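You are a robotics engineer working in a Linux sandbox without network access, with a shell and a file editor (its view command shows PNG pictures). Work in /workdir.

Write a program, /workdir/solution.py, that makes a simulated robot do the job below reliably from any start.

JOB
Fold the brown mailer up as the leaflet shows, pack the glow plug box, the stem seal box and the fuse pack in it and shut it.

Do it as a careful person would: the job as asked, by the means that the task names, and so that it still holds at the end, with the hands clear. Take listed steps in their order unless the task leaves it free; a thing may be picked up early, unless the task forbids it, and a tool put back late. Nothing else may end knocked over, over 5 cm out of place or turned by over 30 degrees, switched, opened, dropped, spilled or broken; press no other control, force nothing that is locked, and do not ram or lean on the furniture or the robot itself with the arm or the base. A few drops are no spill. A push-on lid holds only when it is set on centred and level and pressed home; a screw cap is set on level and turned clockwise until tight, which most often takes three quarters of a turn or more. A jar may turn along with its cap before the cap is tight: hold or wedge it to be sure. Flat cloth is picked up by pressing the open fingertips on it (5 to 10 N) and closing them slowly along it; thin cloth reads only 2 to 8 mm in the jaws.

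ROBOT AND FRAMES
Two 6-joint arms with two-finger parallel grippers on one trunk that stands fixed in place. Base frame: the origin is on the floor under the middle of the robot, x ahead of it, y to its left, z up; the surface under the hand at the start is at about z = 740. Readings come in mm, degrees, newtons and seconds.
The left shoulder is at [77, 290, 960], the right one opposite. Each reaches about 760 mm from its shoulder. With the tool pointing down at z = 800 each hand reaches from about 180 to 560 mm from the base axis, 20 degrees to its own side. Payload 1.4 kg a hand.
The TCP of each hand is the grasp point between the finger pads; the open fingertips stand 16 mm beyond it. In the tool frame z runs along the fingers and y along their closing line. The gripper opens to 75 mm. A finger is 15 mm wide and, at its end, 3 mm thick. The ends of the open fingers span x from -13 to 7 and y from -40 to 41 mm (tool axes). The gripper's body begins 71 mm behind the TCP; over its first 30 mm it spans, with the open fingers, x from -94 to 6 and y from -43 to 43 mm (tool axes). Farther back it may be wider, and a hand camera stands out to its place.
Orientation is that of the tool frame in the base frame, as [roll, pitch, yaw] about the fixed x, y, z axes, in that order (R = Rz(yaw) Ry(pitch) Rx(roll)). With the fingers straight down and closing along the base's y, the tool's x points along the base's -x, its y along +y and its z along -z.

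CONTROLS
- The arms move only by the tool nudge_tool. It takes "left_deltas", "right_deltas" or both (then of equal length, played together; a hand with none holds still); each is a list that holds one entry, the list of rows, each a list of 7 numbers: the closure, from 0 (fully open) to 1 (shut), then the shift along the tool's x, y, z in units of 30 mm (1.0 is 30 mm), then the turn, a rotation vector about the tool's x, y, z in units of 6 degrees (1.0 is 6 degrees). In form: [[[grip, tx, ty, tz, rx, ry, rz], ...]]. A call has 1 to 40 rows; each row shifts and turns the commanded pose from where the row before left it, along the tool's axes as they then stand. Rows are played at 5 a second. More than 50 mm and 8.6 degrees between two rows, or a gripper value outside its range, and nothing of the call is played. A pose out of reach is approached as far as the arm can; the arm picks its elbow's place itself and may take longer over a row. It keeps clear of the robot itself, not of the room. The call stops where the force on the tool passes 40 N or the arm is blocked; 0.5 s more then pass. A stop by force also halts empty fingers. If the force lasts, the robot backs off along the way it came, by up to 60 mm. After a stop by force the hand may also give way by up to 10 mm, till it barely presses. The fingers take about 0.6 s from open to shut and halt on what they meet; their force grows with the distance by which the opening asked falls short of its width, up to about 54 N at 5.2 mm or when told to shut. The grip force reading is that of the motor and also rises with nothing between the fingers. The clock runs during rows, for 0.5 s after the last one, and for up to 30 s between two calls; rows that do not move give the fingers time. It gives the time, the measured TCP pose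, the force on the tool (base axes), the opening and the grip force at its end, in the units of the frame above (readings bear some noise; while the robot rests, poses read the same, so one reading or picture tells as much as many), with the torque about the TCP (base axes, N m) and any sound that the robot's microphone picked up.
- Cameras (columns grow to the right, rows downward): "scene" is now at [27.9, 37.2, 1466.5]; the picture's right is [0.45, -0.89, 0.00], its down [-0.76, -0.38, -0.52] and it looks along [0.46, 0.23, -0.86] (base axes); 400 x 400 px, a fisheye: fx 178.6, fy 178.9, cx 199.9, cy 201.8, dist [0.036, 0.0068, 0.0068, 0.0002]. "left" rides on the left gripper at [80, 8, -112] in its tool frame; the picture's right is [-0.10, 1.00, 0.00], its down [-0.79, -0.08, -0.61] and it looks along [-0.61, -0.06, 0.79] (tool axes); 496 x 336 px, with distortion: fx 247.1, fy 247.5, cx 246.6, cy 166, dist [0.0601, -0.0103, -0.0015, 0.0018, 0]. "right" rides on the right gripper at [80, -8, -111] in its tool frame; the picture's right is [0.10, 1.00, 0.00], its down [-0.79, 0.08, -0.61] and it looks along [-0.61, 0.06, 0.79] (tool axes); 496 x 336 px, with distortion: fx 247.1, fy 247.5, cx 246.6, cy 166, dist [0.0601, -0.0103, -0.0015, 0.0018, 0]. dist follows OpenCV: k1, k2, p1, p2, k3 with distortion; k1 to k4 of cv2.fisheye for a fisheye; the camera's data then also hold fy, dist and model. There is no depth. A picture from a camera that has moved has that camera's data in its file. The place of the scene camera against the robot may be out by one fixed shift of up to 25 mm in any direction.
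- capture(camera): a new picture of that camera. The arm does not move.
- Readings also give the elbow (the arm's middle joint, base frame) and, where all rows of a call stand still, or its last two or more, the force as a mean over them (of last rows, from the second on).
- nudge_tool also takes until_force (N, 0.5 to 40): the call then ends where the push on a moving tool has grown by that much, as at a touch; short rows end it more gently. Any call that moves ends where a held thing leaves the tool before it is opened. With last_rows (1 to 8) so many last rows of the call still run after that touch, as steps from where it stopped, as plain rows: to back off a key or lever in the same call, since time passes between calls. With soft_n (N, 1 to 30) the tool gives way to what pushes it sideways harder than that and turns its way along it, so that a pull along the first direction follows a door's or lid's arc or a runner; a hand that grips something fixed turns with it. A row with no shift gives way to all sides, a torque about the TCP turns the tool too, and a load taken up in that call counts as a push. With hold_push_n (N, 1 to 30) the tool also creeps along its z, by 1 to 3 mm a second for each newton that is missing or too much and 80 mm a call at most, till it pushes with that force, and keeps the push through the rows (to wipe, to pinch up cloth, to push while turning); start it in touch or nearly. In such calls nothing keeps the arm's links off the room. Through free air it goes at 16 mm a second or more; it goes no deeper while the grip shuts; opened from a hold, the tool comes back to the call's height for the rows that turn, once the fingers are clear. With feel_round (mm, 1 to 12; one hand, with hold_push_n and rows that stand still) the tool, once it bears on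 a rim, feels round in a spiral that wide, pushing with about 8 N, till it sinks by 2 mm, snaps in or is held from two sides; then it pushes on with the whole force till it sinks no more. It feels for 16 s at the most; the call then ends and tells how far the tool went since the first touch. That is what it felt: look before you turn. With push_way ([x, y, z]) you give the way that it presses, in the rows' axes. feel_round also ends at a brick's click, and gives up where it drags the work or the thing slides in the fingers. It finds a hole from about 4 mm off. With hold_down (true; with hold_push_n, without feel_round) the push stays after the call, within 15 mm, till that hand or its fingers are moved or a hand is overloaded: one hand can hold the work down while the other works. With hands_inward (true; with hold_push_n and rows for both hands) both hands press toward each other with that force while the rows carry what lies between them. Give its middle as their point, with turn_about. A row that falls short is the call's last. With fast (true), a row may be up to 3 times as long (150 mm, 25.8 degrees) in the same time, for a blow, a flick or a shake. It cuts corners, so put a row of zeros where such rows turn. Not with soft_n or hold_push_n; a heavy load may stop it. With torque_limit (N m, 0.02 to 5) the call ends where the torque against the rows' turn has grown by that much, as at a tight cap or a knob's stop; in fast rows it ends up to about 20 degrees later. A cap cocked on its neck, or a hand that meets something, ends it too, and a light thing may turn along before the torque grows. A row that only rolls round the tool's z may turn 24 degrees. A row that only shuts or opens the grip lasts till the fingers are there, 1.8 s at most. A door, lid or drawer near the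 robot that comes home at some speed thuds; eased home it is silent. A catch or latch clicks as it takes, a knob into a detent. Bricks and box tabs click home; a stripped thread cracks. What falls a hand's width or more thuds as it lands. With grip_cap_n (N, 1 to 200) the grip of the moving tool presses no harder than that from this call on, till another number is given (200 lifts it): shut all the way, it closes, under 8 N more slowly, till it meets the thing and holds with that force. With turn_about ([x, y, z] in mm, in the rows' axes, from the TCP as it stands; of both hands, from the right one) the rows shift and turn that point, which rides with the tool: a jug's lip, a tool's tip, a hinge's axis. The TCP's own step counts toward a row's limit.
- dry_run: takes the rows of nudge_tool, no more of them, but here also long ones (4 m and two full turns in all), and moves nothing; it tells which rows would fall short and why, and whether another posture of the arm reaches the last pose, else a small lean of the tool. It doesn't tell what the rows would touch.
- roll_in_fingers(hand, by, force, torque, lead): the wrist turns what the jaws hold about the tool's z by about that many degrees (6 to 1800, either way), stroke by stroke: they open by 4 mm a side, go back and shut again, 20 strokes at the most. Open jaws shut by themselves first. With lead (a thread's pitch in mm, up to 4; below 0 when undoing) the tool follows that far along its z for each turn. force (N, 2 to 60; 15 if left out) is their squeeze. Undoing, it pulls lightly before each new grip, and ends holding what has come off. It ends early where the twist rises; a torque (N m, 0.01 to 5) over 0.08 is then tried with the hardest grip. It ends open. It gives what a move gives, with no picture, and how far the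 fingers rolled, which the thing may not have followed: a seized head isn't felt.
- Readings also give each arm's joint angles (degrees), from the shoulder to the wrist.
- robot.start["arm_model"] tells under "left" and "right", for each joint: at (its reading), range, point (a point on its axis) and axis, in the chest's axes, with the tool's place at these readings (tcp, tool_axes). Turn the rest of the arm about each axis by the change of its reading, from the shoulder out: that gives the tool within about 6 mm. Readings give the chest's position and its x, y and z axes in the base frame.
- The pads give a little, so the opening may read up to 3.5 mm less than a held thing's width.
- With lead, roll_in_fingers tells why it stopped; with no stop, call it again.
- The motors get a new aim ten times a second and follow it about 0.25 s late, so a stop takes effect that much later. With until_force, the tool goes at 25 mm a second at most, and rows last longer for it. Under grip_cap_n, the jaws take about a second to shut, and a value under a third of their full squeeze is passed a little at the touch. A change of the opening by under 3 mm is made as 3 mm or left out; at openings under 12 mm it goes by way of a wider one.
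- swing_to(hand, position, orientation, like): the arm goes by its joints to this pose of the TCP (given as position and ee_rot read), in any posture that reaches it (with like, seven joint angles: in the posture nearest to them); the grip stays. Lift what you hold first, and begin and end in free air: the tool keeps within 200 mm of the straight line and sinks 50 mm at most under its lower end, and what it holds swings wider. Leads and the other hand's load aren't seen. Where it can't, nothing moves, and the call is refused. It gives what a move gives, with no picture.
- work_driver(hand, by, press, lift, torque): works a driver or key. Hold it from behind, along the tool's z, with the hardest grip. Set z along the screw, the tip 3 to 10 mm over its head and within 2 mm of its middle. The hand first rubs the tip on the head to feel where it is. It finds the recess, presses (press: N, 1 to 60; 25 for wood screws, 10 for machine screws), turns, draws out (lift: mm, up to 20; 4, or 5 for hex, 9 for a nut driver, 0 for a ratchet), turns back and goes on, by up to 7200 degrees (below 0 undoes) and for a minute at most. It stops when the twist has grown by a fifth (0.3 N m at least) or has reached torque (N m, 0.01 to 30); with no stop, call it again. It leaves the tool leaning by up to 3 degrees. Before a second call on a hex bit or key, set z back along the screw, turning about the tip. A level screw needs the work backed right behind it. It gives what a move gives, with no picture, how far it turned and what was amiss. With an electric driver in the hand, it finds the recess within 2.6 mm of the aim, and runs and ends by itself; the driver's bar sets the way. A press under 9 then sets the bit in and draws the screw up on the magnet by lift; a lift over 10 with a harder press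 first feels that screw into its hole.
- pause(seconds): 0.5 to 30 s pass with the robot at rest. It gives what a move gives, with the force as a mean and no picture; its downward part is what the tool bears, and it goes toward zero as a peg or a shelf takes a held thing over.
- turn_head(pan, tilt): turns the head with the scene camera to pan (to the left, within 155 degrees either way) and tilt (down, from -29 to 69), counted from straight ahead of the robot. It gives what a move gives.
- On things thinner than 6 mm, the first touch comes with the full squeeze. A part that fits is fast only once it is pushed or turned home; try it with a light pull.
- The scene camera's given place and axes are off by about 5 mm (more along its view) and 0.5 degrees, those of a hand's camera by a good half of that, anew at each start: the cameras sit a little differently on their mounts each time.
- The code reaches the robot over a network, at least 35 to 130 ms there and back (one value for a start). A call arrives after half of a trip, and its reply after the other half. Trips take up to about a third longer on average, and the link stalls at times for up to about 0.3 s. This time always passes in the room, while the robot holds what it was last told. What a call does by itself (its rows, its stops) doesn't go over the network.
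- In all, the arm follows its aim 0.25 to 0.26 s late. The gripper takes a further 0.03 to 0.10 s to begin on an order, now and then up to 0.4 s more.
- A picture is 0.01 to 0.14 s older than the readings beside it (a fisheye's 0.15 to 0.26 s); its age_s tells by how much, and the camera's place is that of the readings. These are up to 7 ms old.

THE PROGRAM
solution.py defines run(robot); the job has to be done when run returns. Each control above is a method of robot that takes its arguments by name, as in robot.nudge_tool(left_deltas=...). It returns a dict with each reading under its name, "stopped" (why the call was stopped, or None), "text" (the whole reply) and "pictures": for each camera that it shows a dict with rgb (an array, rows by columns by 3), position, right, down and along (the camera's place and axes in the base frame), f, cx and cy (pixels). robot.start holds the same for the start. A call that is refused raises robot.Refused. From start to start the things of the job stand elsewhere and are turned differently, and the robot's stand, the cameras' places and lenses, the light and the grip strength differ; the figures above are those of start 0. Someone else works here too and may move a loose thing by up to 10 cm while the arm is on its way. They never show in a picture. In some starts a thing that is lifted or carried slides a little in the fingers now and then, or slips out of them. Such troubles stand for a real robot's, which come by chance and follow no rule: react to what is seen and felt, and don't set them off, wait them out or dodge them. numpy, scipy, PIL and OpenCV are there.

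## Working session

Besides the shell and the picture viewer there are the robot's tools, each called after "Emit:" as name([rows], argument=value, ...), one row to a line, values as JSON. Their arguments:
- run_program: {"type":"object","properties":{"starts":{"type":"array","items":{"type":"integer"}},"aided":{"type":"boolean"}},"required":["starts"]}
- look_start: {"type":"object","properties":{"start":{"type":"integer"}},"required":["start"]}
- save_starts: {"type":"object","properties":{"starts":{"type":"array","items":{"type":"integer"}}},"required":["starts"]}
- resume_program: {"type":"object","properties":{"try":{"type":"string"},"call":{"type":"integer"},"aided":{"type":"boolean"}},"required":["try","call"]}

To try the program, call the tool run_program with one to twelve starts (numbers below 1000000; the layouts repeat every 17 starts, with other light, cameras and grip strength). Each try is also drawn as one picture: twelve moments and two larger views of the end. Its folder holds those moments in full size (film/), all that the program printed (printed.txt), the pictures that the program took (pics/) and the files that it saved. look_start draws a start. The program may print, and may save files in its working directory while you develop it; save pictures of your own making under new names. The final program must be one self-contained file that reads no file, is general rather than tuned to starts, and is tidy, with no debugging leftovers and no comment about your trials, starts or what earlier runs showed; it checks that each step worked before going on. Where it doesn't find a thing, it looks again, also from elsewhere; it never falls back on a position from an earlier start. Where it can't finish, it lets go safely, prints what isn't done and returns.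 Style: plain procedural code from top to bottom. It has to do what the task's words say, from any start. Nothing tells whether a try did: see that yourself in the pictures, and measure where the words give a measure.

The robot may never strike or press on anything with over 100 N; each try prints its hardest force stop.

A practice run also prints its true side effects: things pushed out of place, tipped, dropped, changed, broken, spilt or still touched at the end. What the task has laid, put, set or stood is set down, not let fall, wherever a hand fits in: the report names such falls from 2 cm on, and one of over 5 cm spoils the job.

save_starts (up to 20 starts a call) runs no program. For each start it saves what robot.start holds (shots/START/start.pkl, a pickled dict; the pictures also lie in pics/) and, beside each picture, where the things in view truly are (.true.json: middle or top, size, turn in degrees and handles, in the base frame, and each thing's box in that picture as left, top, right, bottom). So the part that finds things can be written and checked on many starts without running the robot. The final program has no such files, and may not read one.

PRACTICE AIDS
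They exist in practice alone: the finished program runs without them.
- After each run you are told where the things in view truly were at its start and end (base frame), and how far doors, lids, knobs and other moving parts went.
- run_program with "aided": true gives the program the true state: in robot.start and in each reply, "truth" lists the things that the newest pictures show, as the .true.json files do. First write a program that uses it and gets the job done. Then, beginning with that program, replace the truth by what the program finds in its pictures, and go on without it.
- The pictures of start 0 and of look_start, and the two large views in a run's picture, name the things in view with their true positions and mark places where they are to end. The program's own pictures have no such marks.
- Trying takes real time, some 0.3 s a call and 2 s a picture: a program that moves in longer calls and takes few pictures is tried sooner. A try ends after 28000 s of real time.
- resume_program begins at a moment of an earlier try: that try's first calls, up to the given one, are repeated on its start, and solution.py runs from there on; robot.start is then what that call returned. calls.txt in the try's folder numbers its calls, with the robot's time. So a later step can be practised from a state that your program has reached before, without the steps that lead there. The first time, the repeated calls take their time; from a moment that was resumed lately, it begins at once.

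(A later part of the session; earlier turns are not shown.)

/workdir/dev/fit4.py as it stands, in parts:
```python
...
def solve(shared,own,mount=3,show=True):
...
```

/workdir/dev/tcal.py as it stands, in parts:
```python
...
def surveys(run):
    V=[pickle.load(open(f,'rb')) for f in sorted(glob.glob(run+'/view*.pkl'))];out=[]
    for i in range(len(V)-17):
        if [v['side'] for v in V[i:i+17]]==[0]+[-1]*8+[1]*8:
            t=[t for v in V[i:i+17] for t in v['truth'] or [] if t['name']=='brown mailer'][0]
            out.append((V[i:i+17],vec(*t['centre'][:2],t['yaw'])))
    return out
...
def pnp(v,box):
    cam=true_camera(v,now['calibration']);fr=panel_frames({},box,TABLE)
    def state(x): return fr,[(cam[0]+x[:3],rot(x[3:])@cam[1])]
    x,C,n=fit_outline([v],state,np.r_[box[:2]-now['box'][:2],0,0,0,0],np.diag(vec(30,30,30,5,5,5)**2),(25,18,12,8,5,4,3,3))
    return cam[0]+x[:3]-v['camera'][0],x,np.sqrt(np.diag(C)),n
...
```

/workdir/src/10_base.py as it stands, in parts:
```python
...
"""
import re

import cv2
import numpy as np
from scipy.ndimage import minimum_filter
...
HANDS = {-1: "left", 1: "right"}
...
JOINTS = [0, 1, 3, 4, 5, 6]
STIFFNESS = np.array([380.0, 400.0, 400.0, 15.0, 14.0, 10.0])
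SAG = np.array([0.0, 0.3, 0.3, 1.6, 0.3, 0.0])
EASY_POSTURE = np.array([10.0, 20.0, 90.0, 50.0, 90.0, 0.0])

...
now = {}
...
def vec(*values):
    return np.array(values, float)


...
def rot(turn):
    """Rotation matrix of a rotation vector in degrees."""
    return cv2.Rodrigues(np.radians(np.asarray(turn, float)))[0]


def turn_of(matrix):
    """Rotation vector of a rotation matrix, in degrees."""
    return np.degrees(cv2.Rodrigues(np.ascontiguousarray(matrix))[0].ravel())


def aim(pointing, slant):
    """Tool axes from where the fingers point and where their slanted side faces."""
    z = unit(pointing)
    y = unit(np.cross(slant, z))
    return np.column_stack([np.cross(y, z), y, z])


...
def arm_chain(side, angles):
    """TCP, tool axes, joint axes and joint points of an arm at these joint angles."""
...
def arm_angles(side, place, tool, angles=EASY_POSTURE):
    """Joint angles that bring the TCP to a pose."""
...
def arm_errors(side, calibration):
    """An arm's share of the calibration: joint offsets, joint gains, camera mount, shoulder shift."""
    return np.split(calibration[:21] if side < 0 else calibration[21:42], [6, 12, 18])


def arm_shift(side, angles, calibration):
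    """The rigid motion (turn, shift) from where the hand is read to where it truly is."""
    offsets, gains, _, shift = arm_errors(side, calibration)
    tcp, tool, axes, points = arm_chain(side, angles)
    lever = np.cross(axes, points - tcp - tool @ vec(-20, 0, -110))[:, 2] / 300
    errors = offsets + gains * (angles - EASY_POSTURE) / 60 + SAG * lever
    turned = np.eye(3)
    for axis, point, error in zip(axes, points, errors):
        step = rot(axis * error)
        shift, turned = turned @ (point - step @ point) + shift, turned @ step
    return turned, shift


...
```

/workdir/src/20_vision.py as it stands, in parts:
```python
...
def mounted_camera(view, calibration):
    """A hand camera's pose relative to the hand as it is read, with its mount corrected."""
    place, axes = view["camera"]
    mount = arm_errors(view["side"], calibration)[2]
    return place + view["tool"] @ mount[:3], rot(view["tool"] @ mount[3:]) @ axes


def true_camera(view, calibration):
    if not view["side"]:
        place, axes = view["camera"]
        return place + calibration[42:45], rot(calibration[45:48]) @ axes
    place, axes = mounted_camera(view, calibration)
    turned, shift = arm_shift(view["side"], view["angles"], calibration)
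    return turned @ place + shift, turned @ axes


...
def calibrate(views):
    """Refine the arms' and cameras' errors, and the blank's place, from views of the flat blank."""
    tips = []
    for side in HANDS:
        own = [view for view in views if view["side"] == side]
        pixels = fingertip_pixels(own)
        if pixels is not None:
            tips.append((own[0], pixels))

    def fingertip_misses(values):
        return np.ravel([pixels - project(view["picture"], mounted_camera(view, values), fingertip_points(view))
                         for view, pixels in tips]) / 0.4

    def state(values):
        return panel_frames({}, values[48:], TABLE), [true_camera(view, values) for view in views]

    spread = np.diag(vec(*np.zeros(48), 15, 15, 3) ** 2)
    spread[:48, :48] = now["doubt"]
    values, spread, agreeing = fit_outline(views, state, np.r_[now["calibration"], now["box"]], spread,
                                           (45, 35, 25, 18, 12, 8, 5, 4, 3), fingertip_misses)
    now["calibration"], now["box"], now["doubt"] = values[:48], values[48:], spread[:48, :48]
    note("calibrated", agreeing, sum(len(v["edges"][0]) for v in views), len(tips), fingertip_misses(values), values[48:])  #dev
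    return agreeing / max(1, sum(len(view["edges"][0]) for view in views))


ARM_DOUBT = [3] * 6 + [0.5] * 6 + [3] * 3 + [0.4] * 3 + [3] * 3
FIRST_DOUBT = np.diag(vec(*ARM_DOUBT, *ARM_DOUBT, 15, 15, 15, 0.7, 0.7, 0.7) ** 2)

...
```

```bash
cd /workdir && cat src/devhead.py dev/full.py dev/build.py dev/fake.py dev/tall.py dev/tcal.py dev/tcal2.py dev/sum.sh dev/lg.sh
```

```text
import pickle as _pk, glob as _gl, sys as _sys
np.set_printoptions(precision=1, suppress=True, linewidth=220)
DEV = {"log": None, "views": [], "marks": {}, "truth": {}}
SHORT = {"front wall": "F", "back wall": "B", "lid": "lid", "tuck flap": "tuck"}
for _s in ("left", "right"):
    for _k, _v in {"front ear": "fe", "back ear": "be", "outer wall": "o", "wall top": "t", "inner wall": "i", "lid wing": "w"}.items():
        SHORT[_s + " " + _k] = _s[0].upper() + _v
def note(*a):
    if DEV["log"] is None: DEV["log"] = open("log.txt", "w")
    print(*a, file=DEV["log"], flush=True)
def truth(name, r=None):
    return next((t for t in (r or now["reading"]).get("truth", []) if t["name"] == name), None)
def parts(r=None, changed=False):
    r = r or now["reading"]; m = truth("brown mailer", r); d = {}
    if m: d["box"] = f"({m['centre'][0]:.0f},{m['centre'][1]:.0f},{m['yaw']:.0f}" + (f" z{m['centre'][2]-741:.0f} t{m['tilt']}" if m["tilt"] or m["centre"][2] > 742 else "") + ")"
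    d.update({SHORT[t['name'][13:]] + "=": f"{t['now']:.0f}".replace("-0", "0") for t in sorted(r.get("truth", []), key=lambda t: t["name"]) if "now" in t})
    old = DEV.setdefault("old", {})
    out = " ".join(k + v for k, v in d.items() if (v != old.get(k, "0") if changed else v != "0"))
    old.update(d)
    return out
def report(paths, bad=False):
    r = now["reading"]; f = _sys._getframe(2)
    name = f.f_code.co_name
    extra = [l.replace("the held thing left the tool; the commanded pose is now the measured one", "LEFT")[:150] for l in r["text"].split("\n") if not l.startswith(("stops so far", "t:", "left_", "right_", "chest", "head", "left joints", "right joints"))]
    if name in DEV.get("quiet", ("travel", "withdraw", "bear_down")) and not extra: return
    if name in ("set_jaws", "travel"): name = f.f_back.f_code.co_name
    s = f"{r['t']:.0f} {name[:10]} "
    for side in paths:
        h = HANDS[side]
        s += f"{h[0]}{tip_of(side).round()} e{(tip_of(side) - to_box(now['goal'][side][0])).round()} F{-(r[h + '_contact_force'] @ box_frame()[1]).round()} o{r[h + '_opening']:.0f} "
    note(s, parts(changed=True), *(["!!"] if extra and "heard" not in extra[0] else []), *extra)
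    if (truth("brown mailer") or {"tilt": 0})["tilt"] > 25: note("!!! FAILED tipped"); raise GiveUp("tipped")
def keep_view(view, reply):
    DEV["views"].append(dict(view, truth=reply.get("truth"), now={k: _pk.loads(_pk.dumps(v)) for k, v in now.items() if k not in ("robot", "reading")}))
    _pk.dump(DEV["views"][-1], open(f"view{len(DEV['views']) - 1:03d}.pkl", "wb"))
def _key(r): return (r["t"], *r["left_position"], *r["right_position"])
def mark(name):
    wait(0.5); now["mark"] = name
    DEV["marks"][_key(now["reading"])] = _pk.dumps({k: v for k, v in now.items() if k not in ("robot", "reading")})
    _pk.dump(DEV["marks"], open("marks.pkl", "wb"))
    parts(changed=True); note("=== MARK", name, "t", now["reading"]["t"], " ".join(k + v for k, v in DEV["old"].items() if k == "box" or abs(float(v)) > 3).replace("box(", "("), "own", now["box"].round())
def resumed(robot):
    k = np.array(_key(robot.start))
    M = [(np.abs(np.array(m) - k).sum(), -i, f, m, d) for i, f in enumerate(sorted(_gl.glob("/workdir/runs/*/marks.pkl"))) for m, d in _pk.load(open(f, "rb")).items()]
    best = min(M, key=lambda m: m[:2])
    note("resumed", best[2][14:], round(best[0], 1))
    now["clicks"] = 0
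    now.update(_pk.loads(best[4]))
    now["robot"], now["reading"] = robot, robot.start
    return now.get("mark")
def need(name, **ranges):
    take_view(0); mark(name); parts(changed=True)
    seen = [SHORT[t['name'][13:]] for t in now["reading"].get("truth", []) if "now" in t]
    for k, (lo, hi) in ranges.items():
        v = DEV.get("old", {}).get(k + "=")
        if v is not None and k in seen and not lo <= float(v) <= hi:
            note("!!! FAILED", name, k, v); raise GiveUp(name)
STAGES=[("placed",lambda:(survey(),slide_mailer(make_room()),survey()),{}),
 ("back",fold_back_wall,dict(B=(60,100))),("front",fold_front_wall,dict(F=(60,100))),
 ("ears",fold_sides,None),("first side",fold_sides2,None),("sides",fold_sides3,dict(Li=(85,95),Lo=(87,93))),
 ("packed",lambda:[pack(n) for n in BERTHS],{}),("wings",lambda:fold_wings(-1),{}),("shut",lambda:(tuck_in(-1),press_lid(-1)),dict(lid=(86,95)))]
def run(robot):
  try:
    if robot.start["t"]>1: todo=STAGES[[s[0] for s in STAGES].index(resumed(robot))+1:]
    else: begin(robot);todo=STAGES
    for name,do,ranges in todo:
        do()
        if ranges is not None: need(name,**ranges)
        if name==STOP: break
  except GiveUp as e: note("!!! GAVE UP",e);take_view(0)
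"""build.py [final] < extra code : concatenates src/ into solution.py"""
import sys,glob,re
final=len(sys.argv)>1 and sys.argv[1]=='final'
src=[open(f).read() for f in sorted(glob.glob('/workdir/src/[0-9]*.py'))]
if final: text=''.join(l for l in ''.join(src).splitlines(True) if not l.rstrip().endswith('#dev'))
else: text=''.join(src)+'\n'+open('/workdir/src/devhead.py').read()+sys.stdin.read()
compile(text,'solution.py','exec')
open('/workdir/solution.py','w').write(text)
"""fake robot: checks joint margins, table clearance, panel hits and hand gaps of every move"""
from chk import *
import sys,types
CL={}
def _cloud(o,side):
    k=(round(o/3)*3,side)
    if k not in CL: CL[k]=cloud(*k)
    return CL[k]
VERB=dict(all=False)
def _state(side,g,q):
    tip,T,o,_=g;q=arm_angles(side,tip-T@TIP,T,q);c=arm_chain(side,q)
    mg=np.minimum(q-LIM[:,0],LIM[:,1]-q);m=mg.min() if np.linalg.norm(c[0]-tip+T@TIP)<2 else -99
    P,lab=_cloud(o,side);return q,m,int(mg.argmin()),P@T.T+tip,lab
def move(paths,step=30.,turn=7.,rest=0,**k):
    goals=fine_steps(paths,max(step,10),max(turn,5));f=sys._getframe(1)
    if f.f_code.co_name=='travel': f=f.f_back
    M={s:(99,0) for s in paths};Zc={s:999 for s in paths};H={s:{} for s in paths};G=999;XB={s:999 for s in paths};LF={s:(999,0) for s in paths}
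    for i in range(len(next(iter(goals.values())))):
        for s in paths:
            q,m,j,P,lab=_state(s,goals[s][i],now['command'][s][2]);now['goal'][s]=goals[s][i];now['command'][s]=(0,0,q);now['P'][s]=P
            M[s]=min(M[s],(round(m),j));far=lab%10>0;Zc[s]=min(Zc[s],round(P[far,2].min()-TABLE))
            near=(np.abs(P[:,1])<440)&(P[:,2]<865)
            if near.any(): XB[s]=min(XB[s],round(P[near,0].min()))
            B=to_box(P)
            pts=arm_chain(s,q)[3];A=np.linspace(pts[2],pts[3],12)
            for Q,r,tag in((P,0,None),(A,40,'forearm')):
                u=(Q-(568,115,740))@rot(30*Y);d=np.linalg.norm(np.c_[np.maximum(-u[:,0],0),np.maximum(-u[:,1],0),np.maximum(u[:,2]-300,0)],axis=1)-r+np.minimum(-u[:,0],0)*(u[:,1]>0)
                LF[s]=min(LF[s],(round(d.min()),tag or LABEL[lab[d.argmin()]]))
            for n,(R,t) in panel_frames(now['folds']).items():
                if abs(R[2,2])>.99 and t[2]<1 and now['folds'].get(n,0)==0 and abs(on_panel(n,(*PANELS[n][3][1],0),now['folds'])[2])<5: continue
                Q=(B[far]-t)@R;d=np.hypot(sample(SD[n],Q[:,:2]+500),np.maximum(np.abs(Q[:,2]-1.5)-1.5,0));a=d.argmin()
                nm=(n if isinstance(n,str) else n[0]+'-+'[n[1]>0])
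                if d[a]<H[s].get(nm,(7,))[0]: H[s][nm]=(round(float(d[a])),LABEL[lab[far][a]])
        if len(now['P'])==2: G=min(G,round(cKDTree(now['P'][1][::3]).query(now['P'][-1][::3])[0].min()))
    out=''
    for s in paths:
        w=(f" m{M[s][0]}j{M[s][1]}" if M[s][0]<10 else '')+(f" z{Zc[s]}" if Zc[s]<12 else '')+(f" x{XB[s]}" if XB[s]<165 else '')+(f" LEAF{LF[s]}" if LF[s][0]<25 else '')+''.join(f" {n}:{v[0]}{v[1]}" for n,v in H[s].items())
        if w: out+=' '+HANDS[s][0]+w
    if G<50: out+=f' gap{G}'
    if out or VERB['all']: print(f"{f.f_code.co_name}:{f.f_lineno}",out)
    return True
def tip_of(side,offset=(0,0,0)): g=now['goal'][side];return to_box(g[0]+g[1]@vec(*offset))
def opening_of(side): return 2.
def take_view(s): return None
def measure(*a,**k): return 1.
def locate(*a,**k): return None
def need(*a,**k): print('--',a)
def mark(n): print('--',n)
def note(*a): pass
def wait(s): pass
def start(box,folds={}):
    now["reading"]={"right_moment":np.zeros(3)}
    now["clicks"]=type("C",(int,),{"__gt__":lambda a,b:True})(1)
    now.update(box=vec(*box),folds=dict(folds),P={})
    for s in HANDS:
        now['goal'][s]=parked(s);g=now['goal'][s];now['command'][s]=(0,0,arm_angles(s,g[0]-g[1]@TIP,g[1]))
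def push_of(s): return vec(0,0,-30)
import S as _S
for _n in 'push_of move tip_of opening_of take_view locate need measure mark note wait'.split(): setattr(_S,_n,globals()[_n])

TRAY={"front":89,"back":89}
for _s in (1,-1): TRAY.update({(n,_s):90 for n in("front ear","back ear","outer","top","inner")})
import fake,S,sys
from fake import *
def sl(r): now['box']=r[-1].copy()
S.slide_mailer=sl
start(WORKPLACE)
for s in HANDS: survey_views(s)
fold_back_wall();now['folds'].update({'back':68,('back ear',1):0,('back ear',-1):0});fold_front_wall();now['folds'].update({'front':75,('front ear',1):0});now['box']=vec(float(sys.argv[1]),0,-91)
fold_sides();now['folds']['back']=55;fold_sides2();fold_sides3();fold_wings(-1);tuck_in(-1);press_lid(-1)
from S import *
import S,sys
def surveys(run):
    V=[pickle.load(open(f,'rb')) for f in sorted(glob.glob(run+'/view*.pkl'))];out=[]
    for i in range(len(V)-17):
        if [v['side'] for v in V[i:i+17]]==[0]+[-1]*8+[1]*8:
            t=[t for v in V[i:i+17] for t in v['truth'] or [] if t['name']=='brown mailer'][0]
            out.append((V[i:i+17],vec(*t['centre'][:2],t['yaw'])))
    return out
def tip_err(side,w,cal):
    q=arm_angles(side,w[0]-w[1]@TIP,w[1]);R,t=arm_shift(side,q,cal);return R@w[0]+t-w[0]
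def poses():
    now['box']=vec(410,0,-90);now['folds']={'back':90}
    return [(s,w) for s in (-1,1) for w in (pose((s*157,97,0),leaning(s,10),0),pose((s*100,0,20),side_tool(s,0),0),lid_grip(s,0,76,0))]
def pnp(v,box):
    cam=true_camera(v,now['calibration']);fr=panel_frames({},box,TABLE)
    def state(x): return fr,[(cam[0]+x[:3],rot(x[3:])@cam[1])]
    x,C,n=fit_outline([v],state,np.r_[box[:2]-now['box'][:2],0,0,0,0],np.diag(vec(30,30,30,5,5,5)**2),(25,18,12,8,5,4,3,3))
    return cam[0]+x[:3]-v['camera'][0],x,np.sqrt(np.diag(C)),n
if __name__=='__main__':
  for run in sorted(glob.glob('/workdir/runs/'+sys.argv[1])):
    SV=surveys(run)
    if len(SV)<2: continue
    now.update(SV[0][0][1]['now']);print(run[-9:])
    for V,t in SV:
        now['box']=V[1]['now']['box'].copy();S.note=lambda *a:0;calibrate(V);print('  gauge',(t-now['box']).round(1),'head',now['calibration'][42:48].round(1),'shoulders',now['calibration'][18:21].round(),now['calibration'][39:42].round())
    if len(sys.argv)>2:
        for v in V:
            d,x,sd,n=pnp(v,t);print('   ',v['side'],'true-read',d.round(),'true-cal',x.round(1),'sd',sd.round(1),n)
    cal=now['calibration'];print('  tip corr',*[tip_err(s,w,cal).round() for s,w in poses()])
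from tcal import *
out={}
for run in sorted(glob.glob('/workdir/runs/06[01]*')):
    SV=surveys(run)
    if len(SV)<2: continue
    now.update(SV[0][0][1]['now']);S.note=lambda *a:0
    for V,t in SV: now['box']=V[1]['now']['box'].copy();calibrate(V)
    rec=[]
    # true camera poses by PnP against the true blank pose (second survey), expressed as hand pose errors
    for v in V[1:]:
        cam=true_camera(v,now['calibration']);g=rot((t[2]-now['box'][2])*Z);c0=(g@(cam[0]-vec(*now['box'][:2],0))+vec(*t[:2],0),g@cam[1]);fr=panel_frames({},t,TABLE)
        x,C,n=fit_outline([v],lambda x:(fr,[(c0[0]+x[:3],rot(x[3:])@c0[1])]),np.zeros(6),np.diag(vec(4,4,4,1,1,1)**2),(8,5,4,3,3))
        P,A=c0[0]+x[:3],rot(x[3:])@c0[1];p,a=mounted_camera(v,now['calibration']);R=A@a.T
        rec.append((v['side'],v['angles'],R@(v['tcp']-p)+P-v['tcp'],turn_of(R),v['tool'],v['tcp']))
    out[run[-4:]]=rec
pickle.dump(out,open('/workdir/tmp/pnp.pkl','wb'))
for k,rec in out.items():
    for s in(-1,1):
        d=np.array([r[2] for r in rec if r[0]==s]);w=np.array([r[3] for r in rec if r[0]==s]);wt=np.array([r[3]@r[4] for r in rec if r[0]==s])
        print(k,s,'tcp',d.mean(0).round(),'sd',d.std(0).round(),'rot',w.mean(0).round(1),'sd',w.std(0).round(1),'in tool',wt.mean(0).round(1),'sd',wt.std(0).round(1))
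#!/bin/bash
n=${1:-$(ls -d /workdir/runs/*/ | sort -V | tail -1 | xargs basename | cut -d_ -f1)}
for d in $(ls -d /workdir/runs/${n}_*/ | sort -V); do s=${d##*start}; s=${s%/}
echo "## $(basename $d) L$((s%17)): $(grep MARK $d/log.txt | sed -E 's/=== MARK (.*) t ([0-9]+).*/\1@\2/' | tail -${2:-1} | tr '\n' ' ') $(grep -c ^park $d/log.txt) parks $(grep -E "RETRY|^moved" $d/log.txt | cut -c1-60| tr '\n' ' ')"
grep -E '!!' $d/log.txt | sed -E 's/^([0-9]+ [a-z_]+).*!! /\1 /; s/out of reach, approached as far as the arm can//; s/\(1 is at the shoulder\)//' | cut -c1-130 | head -4; grep -E "Error" $d/printed.txt | tail -1
done
#!/bin/bash
# lg.sh RUN_startS from to : log lines between two robot times
awk -v a=$2 -v b=$3 '{if ($1 ~ /^[0-9]+$/) t=$1; if (t>=a && t<=b) print}' /workdir/runs/$1/log.txt | sed -E -e 's/\.0\b//g; s/\. / /g; s/\.\]/]/g; s/  */ /g; s/\[ /[/g; s/ \]/]/g; s/-0\b/0/g; s/np.float64//g' | cut -c1-260
```

```bash
cd /workdir/dev && cat S.py && python3 - <<'E'
from tcal import *
D=pickle.load(open('/workdir/tmp/pnp.pkl','rb'))
V=pickle.load(open(glob.glob('/workdir/runs/061_start1724/view001.pkl')[0],'rb'));now.update(V['now'])
np.set_printoptions(precision=1,suppress=True,linewidth=200)
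def design(s,q):
    tcp,tool,axes,points=arm_chain(s,q)
    Jp=np.cross(axes,tcp-points).T*np.pi/180;Jr=axes.T
    lever=np.cross(axes,points-tcp-tool@vec(-20,0,-110))[:,2]/300
    return Jp,Jr,lever,tool
for k,rec in D.items():
  for s in(-1,1):
    A=[];b=[]
    for r in rec:
        if r[0]!=s: continue
        Jp,Jr,lever,tool=design(s,r[1])
        A.append(np.vstack([Jp/1.5,Jr/0.3]));b.append(np.r_[(r[2]-Jp@(SAG*lever))/1.5,(r[3]-Jr@(SAG*lever))/0.3])
    A=np.vstack(A);b=np.concatenate(b);x=np.linalg.lstsq(A,b,rcond=None)[0];res=(b-A@x).reshape(-1,6)
    print(k,s,x,'res pos',(res[:,:3].std(0)*1.5),res[:,:3].mean(0)*1.5,'rot',res[:,3:].std(0)*.3,res[:,3:].mean(0)*.3)
E
```

```text
"""offline access to the sources"""
import glob,pickle
for _f in sorted(glob.glob('/workdir/src/[0-9]*.py'))+['/workdir/src/devhead.py']: exec(compile(open(_f).read(),_f,'exec'))
def note(*a): print(*a)
_S0=pickle.load(open('/workdir/shots/0/start.pkl','rb'))
now.update(arm_model=_S0['arm_model'],chest=vec(0,0,960),calibration=np.zeros(48),doubt=FIRST_DOUBT,box=vec(410,0,-90),goal={},command={},folds={})
1707 -1 [ 0.3 -1.8  2.5 -3.4  0.6  1.8] res pos [1.4 0.7 1.6] [-0.6 -0.5 -0. ] rot [0.4 0.3 0.3] [ 0.1 -0.1  0.2]
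1707 1 [ 0.4  1.3 -1.9  1.3  1.2 -3.1] res pos [1.5 3.5 2. ] [ 1.2  0.3 -0.2] rot [0.3 0.1 0.2] [ 0.  0. -0.]
1709 -1 [ 0.2  0.8 -1.3  1.1  2.   3.6] res pos [0.6 2.2 1.3] [ 0.7  0.2 -0.2] rot [0.1 0.2 0.2] [-0.1  0.  -0.1]
1709 1 [-0.5  0.5 -0.7  0.1 -1.3 -3.6] res pos [1.4 2.2 1.2] [ 0.5  0.7 -0.1] rot [0.3 0.2 0.2] [-0.1 -0.  -0.1]
1710 -1 [ 0.8 -0.5  0.5 -1.3  1.7  0.9] res pos [1.2 0.8 0.9] [-0.1 -0.7 -0.1] rot [0.2 0.3 0.2] [ 0.  -0.   0.1]
1710 1 [-0.8  1.5 -2.4  3.3 -0.2 -0.6] res pos [1.4 3.6 1.9] [ 1.4 -0.7 -0.1] rot [0.3 0.3 0.3] [0.1 0.1 0.1]
1711 -1 [ 1.8 -1.2  1.2 -2.5  3.2 -1.6] res pos [1.  0.7 1.1] [-0.2 -0.6 -0. ] rot [0.3 0.3 0.2] [ 0.  -0.   0.1]
1711 1 [-0.9  0.8 -1.   1.3 -0.9 -0.3] res pos [1.  2.4 1.3] [ 0.7  0.4 -0.2] rot [0.2 0.2 0.1] [-0.  -0.  -0.1]
1713 -1 [ 0.1 -0.4  0.4 -1.   0.4  3. ] res pos [0.9 1.2 1. ] [ 0.1 -0.1 -0.2] rot [0.1 0.2 0.2] [-0.  0.  0.]
1713 1 [-0.3 -0.6  0.7 -1.7 -1.  -0.3] res pos [1.2 1.2 0.9] [-0.1 -0.  -0.1] rot [0.2 0.2 0.2] [-0.1 -0.1 -0.1]
1719 -1 [-0.8  2.3 -3.1  3.9 -0.4 -1.4] res pos [1.6 4.6 2.3] [ 1.7 -0.1 -0.2] rot [0.3 0.2 0.2] [-0.1  0.1 -0.1]
1719 1 [ 0.8  1.  -1.8  1.8  1.9 -3. ] res pos [1.3 2.1 1.2] [ 0.7  0.5 -0.1] rot [0.2 0.1 0.2] [-0.  0. -0.]
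1720 -1 [ 0.9 -0.6  0.7 -1.   2.6  0.4] res pos [1.2 1.  1.2] [-0.  -0.8 -0.1] rot [0.4 0.3 0.3] [ 0.1 -0.   0.1]
1720 1 [ 0.3 -1.7  2.  -3.1 -0.8 -2.2] res pos [1.4 1.5 1. ] [-0.5  0.  -0. ] rot [0.2 0.3 0.2] [-0.  -0.  -0.1]
1722 -1 [-0.2  3.9 -5.6  6.2  1.7 -1.9] res pos [2.8 6.2 3.8] [ 2.5 -0.3 -0.4] rot [0.3 0.2 0.3] [-0.1  0.1 -0.1]
1722 1 [-0.2  0.6 -1.   0.5  0.2  1.6] res pos [0.8 1.8 1.2] [ 0.5  0.4 -0.2] rot [0.2 0.2 0.1] [ 0.   0.  -0.1]
1723 -1 [-0.7  2.3 -3.1  3.7 -0.2 -0.5] res pos [1.4 4.5 2.6] [ 1.7  0.2 -0.3] rot [0.3 0.2 0.3] [-0.1  0.1 -0.1]
1723 1 [ 1.2 -3.2  4.3 -6.1  0.6 -0.8] res pos [2.4 2.5 1.6] [-1.4  1.   0. ] rot [0.4 0.6 0.3] [-0.2 -0.1 -0.3]
1724 -1 [ 0.5 -1.4  1.8 -2.8  0.6  1.4] res pos [1.3 0.8 1.6] [-0.4 -0.1  0. ] rot [0.4 0.3 0.3] [ 0.1 -0.1  0.1]
1724 1 [ 0.3  0.9 -1.2  1.1  1.1 -2.8] res pos [1.5 2.6 1.8] [ 0.8  0.6 -0.2] rot [0.3 0.2 0.2] [-0.   0.  -0.1]
1727 -1 [ 0.8 -0.7  0.8 -1.5  1.9  1.3] res pos [1.3 1.  0.7] [-0.2 -0.8 -0.1] rot [0.2 0.3 0.2] [ 0.1 -0.   0.2]
1727 1 [-0.8  1.4 -2.1  3.1 -0.2 -0.5] res pos [1.2 3.7 1.9] [ 1.4 -0.8 -0.2] rot [0.3 0.4 0.2] [0.1 0.  0.2]
1728 -1 [ 1.6 -1.6  1.9 -3.   3.2 -1.1] res pos [1.4 1.2 1.1] [-0.6 -0.9  0. ] rot [0.4 0.4 0.3] [ 0.1 -0.1  0.2]
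1728 1 [-0.6  1.1 -1.6  1.5 -0.9 -1. ] res pos [1.  3.  1.4] [ 1.   0.1 -0.1] rot [0.2 0.2 0.2] [0. 0. 0.]
```

```bash
cd /workdir/dev && cat > tcal3.py <<'E'
from tcal import *
D=pickle.load(open('/workdir/tmp/pnp.pkl','rb'))
V=pickle.load(open(glob.glob('/workdir/runs/061_start1724/view001.pkl')[0],'rb'));now.update(V['now'])
np.set_printoptions(precision=1,suppress=True,linewidth=200)
R=np.pi/180
def blocks(s,q):
    tcp,tool,axes,points=arm_chain(s,q)
    J=np.vstack([np.cross(axes,tcp-points).T*R,axes.T]);I=np.eye(3);O=0*I
    lever=np.cross(axes,points-tcp-tool@vec(-20,0,-110))[:,2]/300
    c=vec(400,-s*100,800)
    return dict(j=J,sag=J*lever,gain=J*(q-EASY_POSTURE)/60,shift=np.vstack([I,O]),rigid=np.vstack([np.cross(I,tcp-c).T*R,I]),rtcp=np.vstack([O,I]),
      tshift=np.vstack([tool,O]),trot=np.vstack([O,tool]),wrist=J[:,3:],j0=J[:,:1],j45=J[:,4:],j045=J[:,[0,4,5]])
W=vec(1.5,1.5,1.5,.3,.3,.3)
def fit(names,show=False):
    tot=[]
    for k,rec in D.items():
      for s in(-1,1):
        A=[];b=[]
        for r in rec:
            if r[0]!=s: continue
            B=blocks(s,r[1]);A.append(np.hstack([B[n] for n in names])/W[:,None]);b.append((np.r_[r[2],r[3]]-B['sag']@SAG)/W)
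        A=np.vstack(A);b=np.concatenate(b);x=np.linalg.solve(A.T@A+np.eye(A.shape[1])/15**2,A.T@b);res=(b-A@x).reshape(-1,6)*W;tot.append(res)
        if show: print(k,s,x,'|',res.std(0))
    print(names,A.shape[1],np.sqrt((np.vstack(tot)**2).mean(0)).round(2).tolist())
if __name__=='__main__':
  for n in (['j'],['j','shift'],['shift','rigid'],['shift','rtcp'],['j','shift','rigid'],['j','rtcp'],['j','shift','rtcp'],['j','tshift'],['j','tshift','trot'],['j','gain'],['j045','shift','rigid'],['j045','shift','rtcp'],['wrist','shift','rtcp'],['j','sag'],['j','gain','shift']): fit(n)
E
python3 tcal3.py
```

```text
['j'] 6 [1.74, 2.75, 1.67, 0.3, 0.28, 0.26]
['j', 'shift'] 9 [0.79, 1.13, 0.94, 0.26, 0.17, 0.22]
['shift', 'rigid'] 6 [2.48, 2.99, 3.4, 0.68, 0.75, 0.55]
['shift', 'rtcp'] 6 [1.53, 2.96, 3.16, 0.68, 0.75, 0.53]
['j', 'shift', 'rigid'] 12 [0.73, 1.04, 0.82, 0.22, 0.16, 0.21]
['j', 'rtcp'] 9 [1.63, 2.74, 1.63, 0.27, 0.15, 0.23]
['j', 'shift', 'rtcp'] 12 [0.83, 0.88, 1.03, 0.23, 0.15, 0.21]
['j', 'tshift'] 9 [1.55, 2.02, 1.4, 0.29, 0.26, 0.26]
['j', 'tshift', 'trot'] 12 [1.55, 2.03, 1.39, 0.24, 0.24, 0.25]
['j', 'gain'] 12 [1.15, 1.67, 1.02, 0.32, 0.25, 0.28]
['j045', 'shift', 'rigid'] 9 [1.47, 2.51, 2.29, 0.57, 0.23, 0.22]
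['j045', 'shift', 'rtcp'] 9 [1.28, 2.56, 2.58, 0.57, 0.19, 0.22]
['wrist', 'shift', 'rtcp'] 9 [0.91, 1.5, 1.38, 0.23, 0.14, 0.21]
['j', 'sag'] 12 [1.39, 2.77, 1.05, 0.31, 0.25, 0.24]
['j', 'gain', 'shift'] 15 [0.63, 0.94, 0.79, 0.27, 0.14, 0.17]
```

```bash
cd /workdir/dev && python3 - <<'E'
from tcal3 import *
fit(['j','shift'],True)
E
```

```text
1707 -1 [-0.4 -1.   1.1 -2.6  0.6  1.2 -6.2 -3.6 -0.6] | [0.8 1.1 1.4 0.4 0.2 0.3]
1707 1 [ 0.7 -1.2  1.2  0.8  1.1 -2.8 12.1  2.5 -4.1] | [1.  1.4 0.7 0.3 0.1 0.2]
1709 -1 [ 0.7 -0.8  0.2  1.1  2.   4.   7.4  1.  -4.3] | [0.6 0.9 0.7 0.1 0.1 0.3]
1709 1 [-0.9 -0.9  1.2 -0.3 -1.4 -3.9  5.7  5.2 -1. ] | [0.8 1.3 0.9 0.2 0.2 0.2]
1710 -1 [ 0.1 -0.9  0.2 -0.5  1.6  0.3 -1.3 -4.7 -3.3] | [0.7 1.1 0.8 0.2 0.1 0.2]
1710 1 [ 0.4 -0.8  0.6  2.4 -0.   0.5 13.7 -4.4 -2.6] | [0.8 1.3 0.8 0.3 0.2 0.2]
1711 -1 [ 1.2 -1.3  0.9 -2.   3.1 -2.1 -1.9 -4.  -1.4] | [0.7 1.  1.1 0.3 0.2 0.2]
1711 1 [-1.  -0.9  0.8  1.2 -1.  -0.4  6.8  3.4 -3.4] | [0.9 1.2 0.6 0.2 0.2 0.1]
1713 -1 [ 0.  -1.1  0.3 -0.3  0.4  3.   1.  -0.9 -4.5] | [0.7 1.1 0.9 0.1 0.2 0.2]
1713 1 [-0.3 -0.7  0.1 -0.9 -1.  -0.3 -1.3 -0.1 -3.3] | [0.9 1.2 1.  0.2 0.2 0.2]
1719 -1 [-0.1 -1.   1.2  2.8 -0.4 -0.8 17.2 -1.1 -3.5] | [0.8 1.1 1.2 0.3 0.1 0.2]
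1719 1 [ 0.7 -0.6  0.3  1.3  1.9 -3.1  7.3  3.5 -1. ] | [0.7 1.1 0.6 0.2 0.1 0.2]
1720 -1 [ 0.3 -1.2  1.  -0.6  2.5 -0.2  0.  -5.6 -2.4] | [0.7 1.1 1.1 0.3 0.1 0.3]
1720 1 [ 0.  -0.8  0.5 -2.4 -0.8 -2.4 -5.5  0.  -0.7] | [0.9 1.3 0.7 0.2 0.2 0.2]
1722 -1 [ 0.6 -1.3  0.6  5.1  1.7 -1.1 25.1 -2.8 -8. ] | [0.9 1.1 0.9 0.2 0.1 0.2]
1722 1 [-0.3 -0.7  0.2  0.8  0.1  1.5  4.8  2.9 -4. ] | [0.8 0.8 0.8 0.2 0.2 0.1]
1723 -1 [ 0.3 -1.1  0.7  3.1 -0.1  0.3 17.2  0.6 -6.1] | [0.6 1.1 1.1 0.3 0.1 0.3]
1723 1 [ -0.2  -1.    1.   -4.6   0.6  -2.2 -14.3   6.8   0.4] | [0.9 1.2 0.7 0.3 0.2 0.2]
1724 -1 [ 0.2 -0.7  0.7 -2.4  0.6  1.1 -4.4 -0.7  0.1] | [0.8 1.1 1.4 0.4 0.2 0.3]
1724 1 [ 0.  -1.1  1.1  0.9  1.1 -2.9  8.3  4.9 -3.3] | [0.9 1.3 1.1 0.3 0.2 0.2]
1727 -1 [-0.  -1.   0.5 -0.7  1.8  0.5 -1.9 -6.  -3.4] | [0.7 1.1 0.7 0.2 0.1 0.2]
1727 1 [ 0.5 -0.9  0.7  2.4 -0.   0.6 13.6 -5.  -3.3] | [0.9 1.2 0.8 0.3 0.1 0.1]
1728 -1 [ 0.6 -1.   0.8 -2.2  3.1 -2.1 -5.8 -6.5 -0.3] | [0.8 1.1 1.  0.3 0.2 0.2]
1728 1 [-0.2 -0.9  1.1  0.8 -0.9 -0.6 10.6  0.8 -2.3] | [0.8 0.9 0.6 0.2 0.2 0.1]
['j', 'shift'] 9 [0.79, 1.13, 0.94, 0.26, 0.17, 0.22]
```

```bash
cd /workdir/dev && python3 - <<'E'
from tcal3 import *
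np.set_printoptions(precision=2)
Xs={-1:[],1:[]}
for k,rec in D.items():
  for s in(-1,1):
    A=[];b=[]
    for r in rec:
        if r[0]!=s: continue
        B=blocks(s,r[1]);A.append(np.hstack([B['j'],B['shift']])/W[:,None]);b.append((np.r_[r[2],r[3]]-B['sag']@SAG)/W)
    A=np.vstack(A);b=np.concatenate(b);Xs[s].append(np.linalg.solve(A.T@A+np.eye(9)/30**2,A.T@b))
for s in Xs:
    x=np.array(Xs[s]);print(s,'mean',x.mean(0),'sd',x.std(0))
    A=np.c_[x[:,[0,3,4]],np.ones(len(x))];c=np.linalg.lstsq(A,x[:,6:],rcond=None)[0];print(c,(x[:,6:]-A@c).std(0))
    for name,q in (('easy',EASY_POSTURE),('start',vec(*now['arm_model'][HANDS[s]]['at'])[JOINTS])):
        B=blocks(s,q);d=x[:,:6]@B['j'][:3].T+x[:,6:]+(B['sag']@SAG)[:3];print(name,q,arm_chain(s,q)[0],d.mean(0),d.std(0))
    best=[]
    for px in range(250,560,50):
      for py in range(-100,400,50):
        for pz in (760,850,950):
          for lean in (-.3,0,.3,.6):
            T=aim((lean,0,-1),X);q=arm_angles(s,vec(px,-s*py,pz),T);B=blocks(s,q);d=x[:,:6]@B['j'][:3].T+x[:,6:]+(B['sag']@SAG)[:3];best.append((np.linalg.norm(d.std(0)).round(2),px,py,pz,lean,d.mean(0),d.std(0),q))
    for b in sorted(best,key=lambda b:b[0])[:3]:print(b)
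E
```

```text
-1 mean [ 0.29 -1.05  0.68  0.08  1.42  0.34  3.91 -2.88 -3.23] sd [ 0.42  0.16  0.32  2.38  1.13  1.77 10.07  2.5   2.38]
[[ 4.42  4.96  0.43]
 [ 3.85 -0.03 -0.97]
 [-1.63 -2.7  -0.27]
 [ 4.62 -0.47 -2.88]] [1.29 1.25 0.92]
easy [10. 20. 90. 50. 90.  0.] [455.89 230.2  939.88] [-0.77 -0.19 -3.67] [1.02 1.73 3.31]
start [ 3.3  15.92 92.76 70.88 89.95  2.84] [361.1 280.3 951.7] [ 0.15 -0.32 -2.97] [1.22 0.95 0.38]
(np.float64(1.54), 400, 300, 950, 0, array([ 0.26, -0.73, -2.62]), array([1.29, 0.71, 0.45]), array([-0.  , 25.05, 80.74, 74.21, 90.  , -0.  ]))
(np.float64(1.55), 450, 300, 950, 0, array([ 0.75, -0.98, -2.31]), array([1.29, 0.69, 0.51]), array([-0.  , 38.01, 60.7 , 81.29, 90.  , -0.  ]))
(np.float64(1.6), 450, 300, 850, 0, array([ 0.47, -0.98, -2.13]), array([1.35, 0.69, 0.51]), array([-0.  , 40.56, 79.4 , 60.04, 90.  , -0.  ]))
1 mean [-0.04 -0.91  0.75  0.2  -0.03 -1.34  5.21  1.72 -2.44] sd [0.53 0.18 0.38 1.92 0.99 1.69 8.1  3.51 1.45]
[[ 1.71 -7.39  0.49]
 [ 3.99 -0.66 -0.55]
 [-0.71  3.82 -0.07]
 [ 4.47  1.69 -2.31]] [2.14 1.28 1.04]
easy [10. 20. 90. 50. 90.  0.] [ 455.88 -230.29  939.9 ] [-0.39 -0.49 -4.21] [1.18 2.28 2.54]
start [45.29 19.47 88.06 72.04 89.61 44.78] [269.6 -42.8 952.1] [ 1.99 -2.82 -3.02] [2.28 6.95 0.88]
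(np.float64(1.94), 450, 300, 850, 0, array([ 0.69,  0.52, -2.37]), array([1.38, 1.09, 0.82]), array([ 0.01, 40.56, 79.4 , 60.04, 90.  ,  0.01]))
(np.float64(1.95), 450, 300, 950, 0, array([ 1.31,  0.52, -2.56]), array([1.39, 1.09, 0.84]), array([ 0.01, 38.02, 60.69, 81.3 , 90.  ,  0.01]))
(np.float64(1.97), 450, 300, 760, 0, array([ 0.63,  0.52, -1.82]), array([1.45, 1.09, 0.78]), array([ 0.01, 49.05, 86.48, 44.47, 90.  ,  0.01]))
```

```bash
cd /workdir/dev && cat > tcal4.py <<'E'
from tcal3 import *
np.set_printoptions(precision=2)
HOME=vec(0,30,85,65,90,0)
def sysm(rec,s,gain,psd,hsd):
    H=blocks(s,HOME)['j'][:3];A=[];G=[];b=[]
    for r in rec:
        if r[0]!=s: continue
        B=blocks(s,r[1]);Jc=B['j']-np.vstack([H,np.zeros((3,6))]);Jg=B['j']*(r[1]-HOME)/60
        A.append(np.hstack([Jc*psd,B['shift']*hsd,Jg*gain])/W[:,None]);G.append(np.hstack([Jc[:,1:4],B['sag'][:,1:],B['shift']*(1,s,1)])/W[:,None]);b.append(np.r_[r[2],r[3]]/W)
    return np.vstack(A),np.vstack(G),np.concatenate(b)
def ev(gain,psd,hsd,show=False):
    S_=[sysm(rec,s,gain,psd,hsd) for rec in D.values() for s in (-1,1)]
    Ci=[np.linalg.inv(A@A.T+np.eye(len(A))*.55) for A,G,b in S_]
    N=sum(G.T@C@G for (A,G,b),C in zip(S_,Ci));g=np.linalg.solve(N+np.eye(len(N))/100,sum(G.T@C@b for (A,G,b),C in zip(S_,Ci)))
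    ll=sum(-(b-G@g)@C@(b-G@g)/2+np.linalg.slogdet(C)[1]/2 for (A,G,b),C in zip(S_,Ci))
    if show:
        print('common offs',g[:3],'sag',g[3:8],'shift',g[8:],'sd',np.sqrt(np.diag(np.linalg.inv(N+np.eye(len(N))/100))))
        xs=np.array([A.T@C@(b-G@g) for (A,G,b),C in zip(S_,Ci)]);res=np.vstack([((b-G@g)-A@x).reshape(-1,6)*W for (A,G,b),x in zip(S_,xs)]);print('res',res.std(0));print((xs*np.r_[psd,hsd,gain*np.ones(6)]).std(0))
    return ll
from scipy.optimize import minimize
p=np.log(vec(.3,.3,.3,.3,.3,.3,.45,.2,.3,2.3,1.3,1.9,1.3,1.3,1))
f=lambda p:-ev(np.exp(p[:6]),np.exp(p[6:12]),np.exp(p[12:]))
print(f(p));r=minimize(f,p,method='L-BFGS-B',options=dict(maxiter=12));print(r.fun,np.exp(r.x));p=np.exp(r.x);ev(p[:6],p[6:12],p[12:],True)
E
time python3 tcal4.py
```

```text
564.8612452926969
508.1757956040939 [0.   0.02 0.48 0.01 0.01 0.   0.5  0.01 0.06 2.16 1.46 1.97 1.18 0.9  0.53]
common offs [-0.38  1.25 -0.31] sag [-0.25  0.46  1.28  0.07  1.45] shift [ 1.11  1.13 -3.81] sd [0.18 0.16 0.46 0.11 0.19 0.22 0.21 0.5  0.79 0.23 0.7 ]
res [0.67 1.07 0.71 0.25 0.14 0.21]
[0.45 0.   0.01 2.13 1.28 1.92 1.04 0.82 0.41 0.   0.   0.06 0.   0.   0.  ]
real	0m9.344s
user	0m10.533s
sys	0m0.020s
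```

```bash
cd /workdir && cp -r src bak/src_061 && python3 - <<'E'
import re
p='src/10_base.py';s=open(p).read()
s=s.replace("import re\n\n","import re\nfrom functools import lru_cache\n\n")
s=s.replace("SAG = np.array([0.0, 0.3, 0.3, 1.6, 0.3, 0.0])\n","SAG = np.array([0.0, -0.25, 0.45, 1.3, 0.1, 1.4])\nHOME_POSTURE = np.array([0.0, 30.0, 85.0, 65.0, 90.0, 0.0])\n")
s=s.replace('''    """An arm's share of the calibration: joint offsets, joint gains, camera mount, shoulder shift."""
    return np.split(calibration[:21] if side < 0 else calibration[21:42], [6, 12, 18])
''','''    """An arm's share of the calibration: joint offsets, camera mount, and the TCP's error in the home posture."""
    return np.split(calibration[:15] if side < 0 else calibration[15:30], [6, 12])


@lru_cache
def home_slopes(side):
    """How far a degree of each joint moves the TCP in the home posture."""
    tcp, _, axes, points = arm_chain(side, HOME_POSTURE)
    return np.radians(np.cross(axes, tcp - points))
''')
s=s.replace("offsets, gains, _, shift = arm_errors(side, calibration)","offsets, _, shift = arm_errors(side, calibration)")
s=s.replace('''    errors = offsets + gains * (angles - EASY_POSTURE) / 60 + SAG * lever
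    turned = np.eye(3)
    for axis, point, error in zip(axes, points, errors):
''','''    turned, shift = np.eye(3), shift - offsets @ home_slopes(side)
    for axis, point, error in zip(axes, points, offsets + SAG * lever):
''')
open(p,'w').write(s)
p='src/20_vision.py';s=open(p).read()
s=s.replace('calibration)[2]\n    return place + view','calibration)[1]\n    return place + view')
s=s.replace("calibration[42:45], rot(calibration[45:48])","calibration[30:33], rot(calibration[33:36])")
s=s.replace("values[48:]","values[36:]").replace("np.zeros(48)","np.zeros(36)").replace("[:48, :48]","[:36, :36]").replace("values[:48]","values[:36]")
s=s.replace('''ARM_DOUBT = [3] * 6 + [0.5] * 6 + [3] * 3 + [0.4] * 3 + [3] * 3
''','''ARM_GUESS = [0, -0.4, 1.25, -0.3, 0, 0] + [0] * 6 + [1, 0, -3.8]
ARM_DOUBT = [0.4, 0.1, 0.15, 2.5, 2, 2.5] + [3] * 3 + [0.4] * 3 + [1.2, 1.2, 0.8]
FIRST_GUESS = vec(*ARM_GUESS, *ARM_GUESS, 0, 0, 0, 0, 0, 0)
''')
open(p,'w').write(s)
p='src/30_steps.py';s=open(p).read()
s=s.replace("calibration=np.zeros(48)","calibration=FIRST_GUESS");open(p,'w').write(s)
p='dev/S.py';s=open(p).read();s=s.replace("np.zeros(48)","FIRST_GUESS");open(p,'w').write(s)
E
cd dev && cat > tcal5.py <<'E'
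from tcal import *
import S
D=pickle.load(open('/workdir/tmp/pnp.pkl','rb'))
S.note=lambda *a:0
E=[];out={}
for run in sorted(glob.glob('/workdir/runs/06[01]*'))[int(sys.argv[1])::2]:
    SV=surveys(run)
    if len(SV)<2: continue
    n=SV[0][0][1]['now'];now.update(arm_model=n['arm_model'],chest=n['chest'],calibration=FIRST_GUESS,doubt=FIRST_DOUBT);S.home_slopes.cache_clear()
    s=run[-4:]
    for V,t in SV:
        now['box']=V[1]['now']['box'].copy();ag=calibrate(V);s+=f"  gauge {(t-now['box']).round(1)} {ag:.2f}"
    e=[]
    for side,q,d,w,tool,tcp in D[run[-4:]]:
        R,t=arm_shift(side,q,now['calibration']);e.append(np.r_[R@tcp+t-tcp-d,turn_of(R)-w])
    e=np.array(e);print(s,'L',e[:8,:3].mean(0),'R',e[8:,:3].mean(0),'rms',np.sqrt((e**2).mean(0)),'head',now['calibration'][30:],flush=True)
    out[run[-4:]]=now['calibration'],now['doubt']
pickle.dump(out,open(f'/workdir/tmp/cal{sys.argv[1]}.pkl','wb'))
E
export OMP_NUM_THREADS=1 OPENBLAS_NUM_THREADS=1; time (python3 tcal5.py 0 & python3 tcal5.py 1; wait)
```

```text
1707  gauge [ 2.1 -0.3  0.4] 0.59  gauge [1.9 0.1 0.5] 0.56 L [-0.8  0.3  1.1] R [-2.1 -1.1  0.2] rms [2.1 1.8 1.3 0.3 0.4 0.6] head [-17.9   5.8   3.1   0.2   0.1   0. ]
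1709  gauge [ 2.5 -0.2  0.3] 0.61  gauge [ 1.9  0.3 -0.4] 0.60 L [-2.1  0.  -0.4] R [-0.  -0.6  0.3] rms [1.9 1.1 1.  0.2 0.4 0.4] head [ 1.9 17.6  3.5  0.5 -0.  -0.1]
1710  gauge [ 1.7 -1.   0. ] 0.56  gauge [ 1.3 -1.4  0.1] 0.56 L [-0.8  1.2  0.2] R [-1.2  1.3 -0. ] rms [1.6 1.7 0.6 0.3 0.2 0.2] head [  0.3 -10.4   4.3  -0.4  -0.2  -0.1]
1711  gauge [0.5 0.1 0.3] 0.61  gauge [ 0.2 -0.  -0.7] 0.59 L [-2.  -0.2  1. ] R [1.5 0.4 0.2] rms [2.1 1.5 1.1 0.2 0.3 0.7] head [-10.4   7.8   3.8  -0.    0.    0.1]
1713  gauge [ 1.7 -0.8 -0.6] 0.57  gauge [ 1.7 -1.2 -0.2] 0.57 L [-1.6  0.8  0.5] R [-1.7  0.3  0.9] rms [2.3 1.3 1.1 0.2 0.3 0.4] head [-5.8  9.8  0.6 -0.  -0.1  0.3]
1720  gauge [ 0.7  0.2 -0.4] 0.59  gauge [0.4 1.1 0.3] 0.58 L [ 0.3 -1.2  1. ] R [-0.4 -0.3 -0.2] rms [1.4 1.6 1.2 0.3 0.4 0.5] head [-11.9  -6.4   7.8  -0.3   0.1  -0.2]
1723  gauge [ 2.4 -1.2  0.1] 0.59  gauge [ 1.1  0.2 -0.3] 0.57 L [-1.  -0.1 -0.1] R [-0.9 -0.8 -0. ] rms [1.6 1.2 0.9 0.3 0.4 0.3] head [-16.6   8.1   6.2   0.1   0.1   0. ]
1719  gauge [ 1.2 -0.6  0.5] 0.66  gauge [ 0.2 -0.3  0.2] 0.62 L [0.4 0.2 0.9] R [-0.3  0.4  0.1] rms [1.1 1.2 1.2 0.2 0.3 0.3] head [ -0.2 -12.2  -1.2  -0.3  -0.1  -0.2]
1727  gauge [ 1.9 -1.   0. ] 0.58  gauge [ 1.3 -1.3  0.2] 0.57 L [0.  1.5 0.2] R [-0.9  1.   0.2] rms [1.4 1.6 0.6 0.2 0.3 0.3] head [ 0.7 -5.4  0.1 -0.2  0.1 -0.2]
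1722  gauge [ 1.9  0.5 -0.2] 0.57  gauge [ 2.   0.2 -0.4] 0.57 L [-2.1  0.1 -0.1] R [-1.6 -0.9  0.3] rms [2.4 1.1 0.8 0.2 0.4 0.4] head [-9.8  8.4 -1.1  0.1  0.  -0.1]
1724  gauge [2.5 0.2 0.3] 0.59  gauge [ 1.6 -1.  -0.2] 0.57 L [-1.4  1.6  0.5] R [-0.6  0.4 -0.4] rms [1.7 1.6 1.3 0.4 0.3 0.4] head [ -5.7 -14.4  -3.1  -0.5  -0.1  -0.1]
1728  gauge [0.4 0.3 0.3] 0.64  gauge [0.4 0.3 0.1] 0.64 L [-0.3 -1.   0.7] R [-0.4 -1.   1.4] rms [1.1 1.6 1.3 0.3 0.2 0.2] head [-10.7   9.5  -4.6   0.    0.1   0.4]
real	0m29.040s
user	0m48.917s
sys	0m0.446s
```

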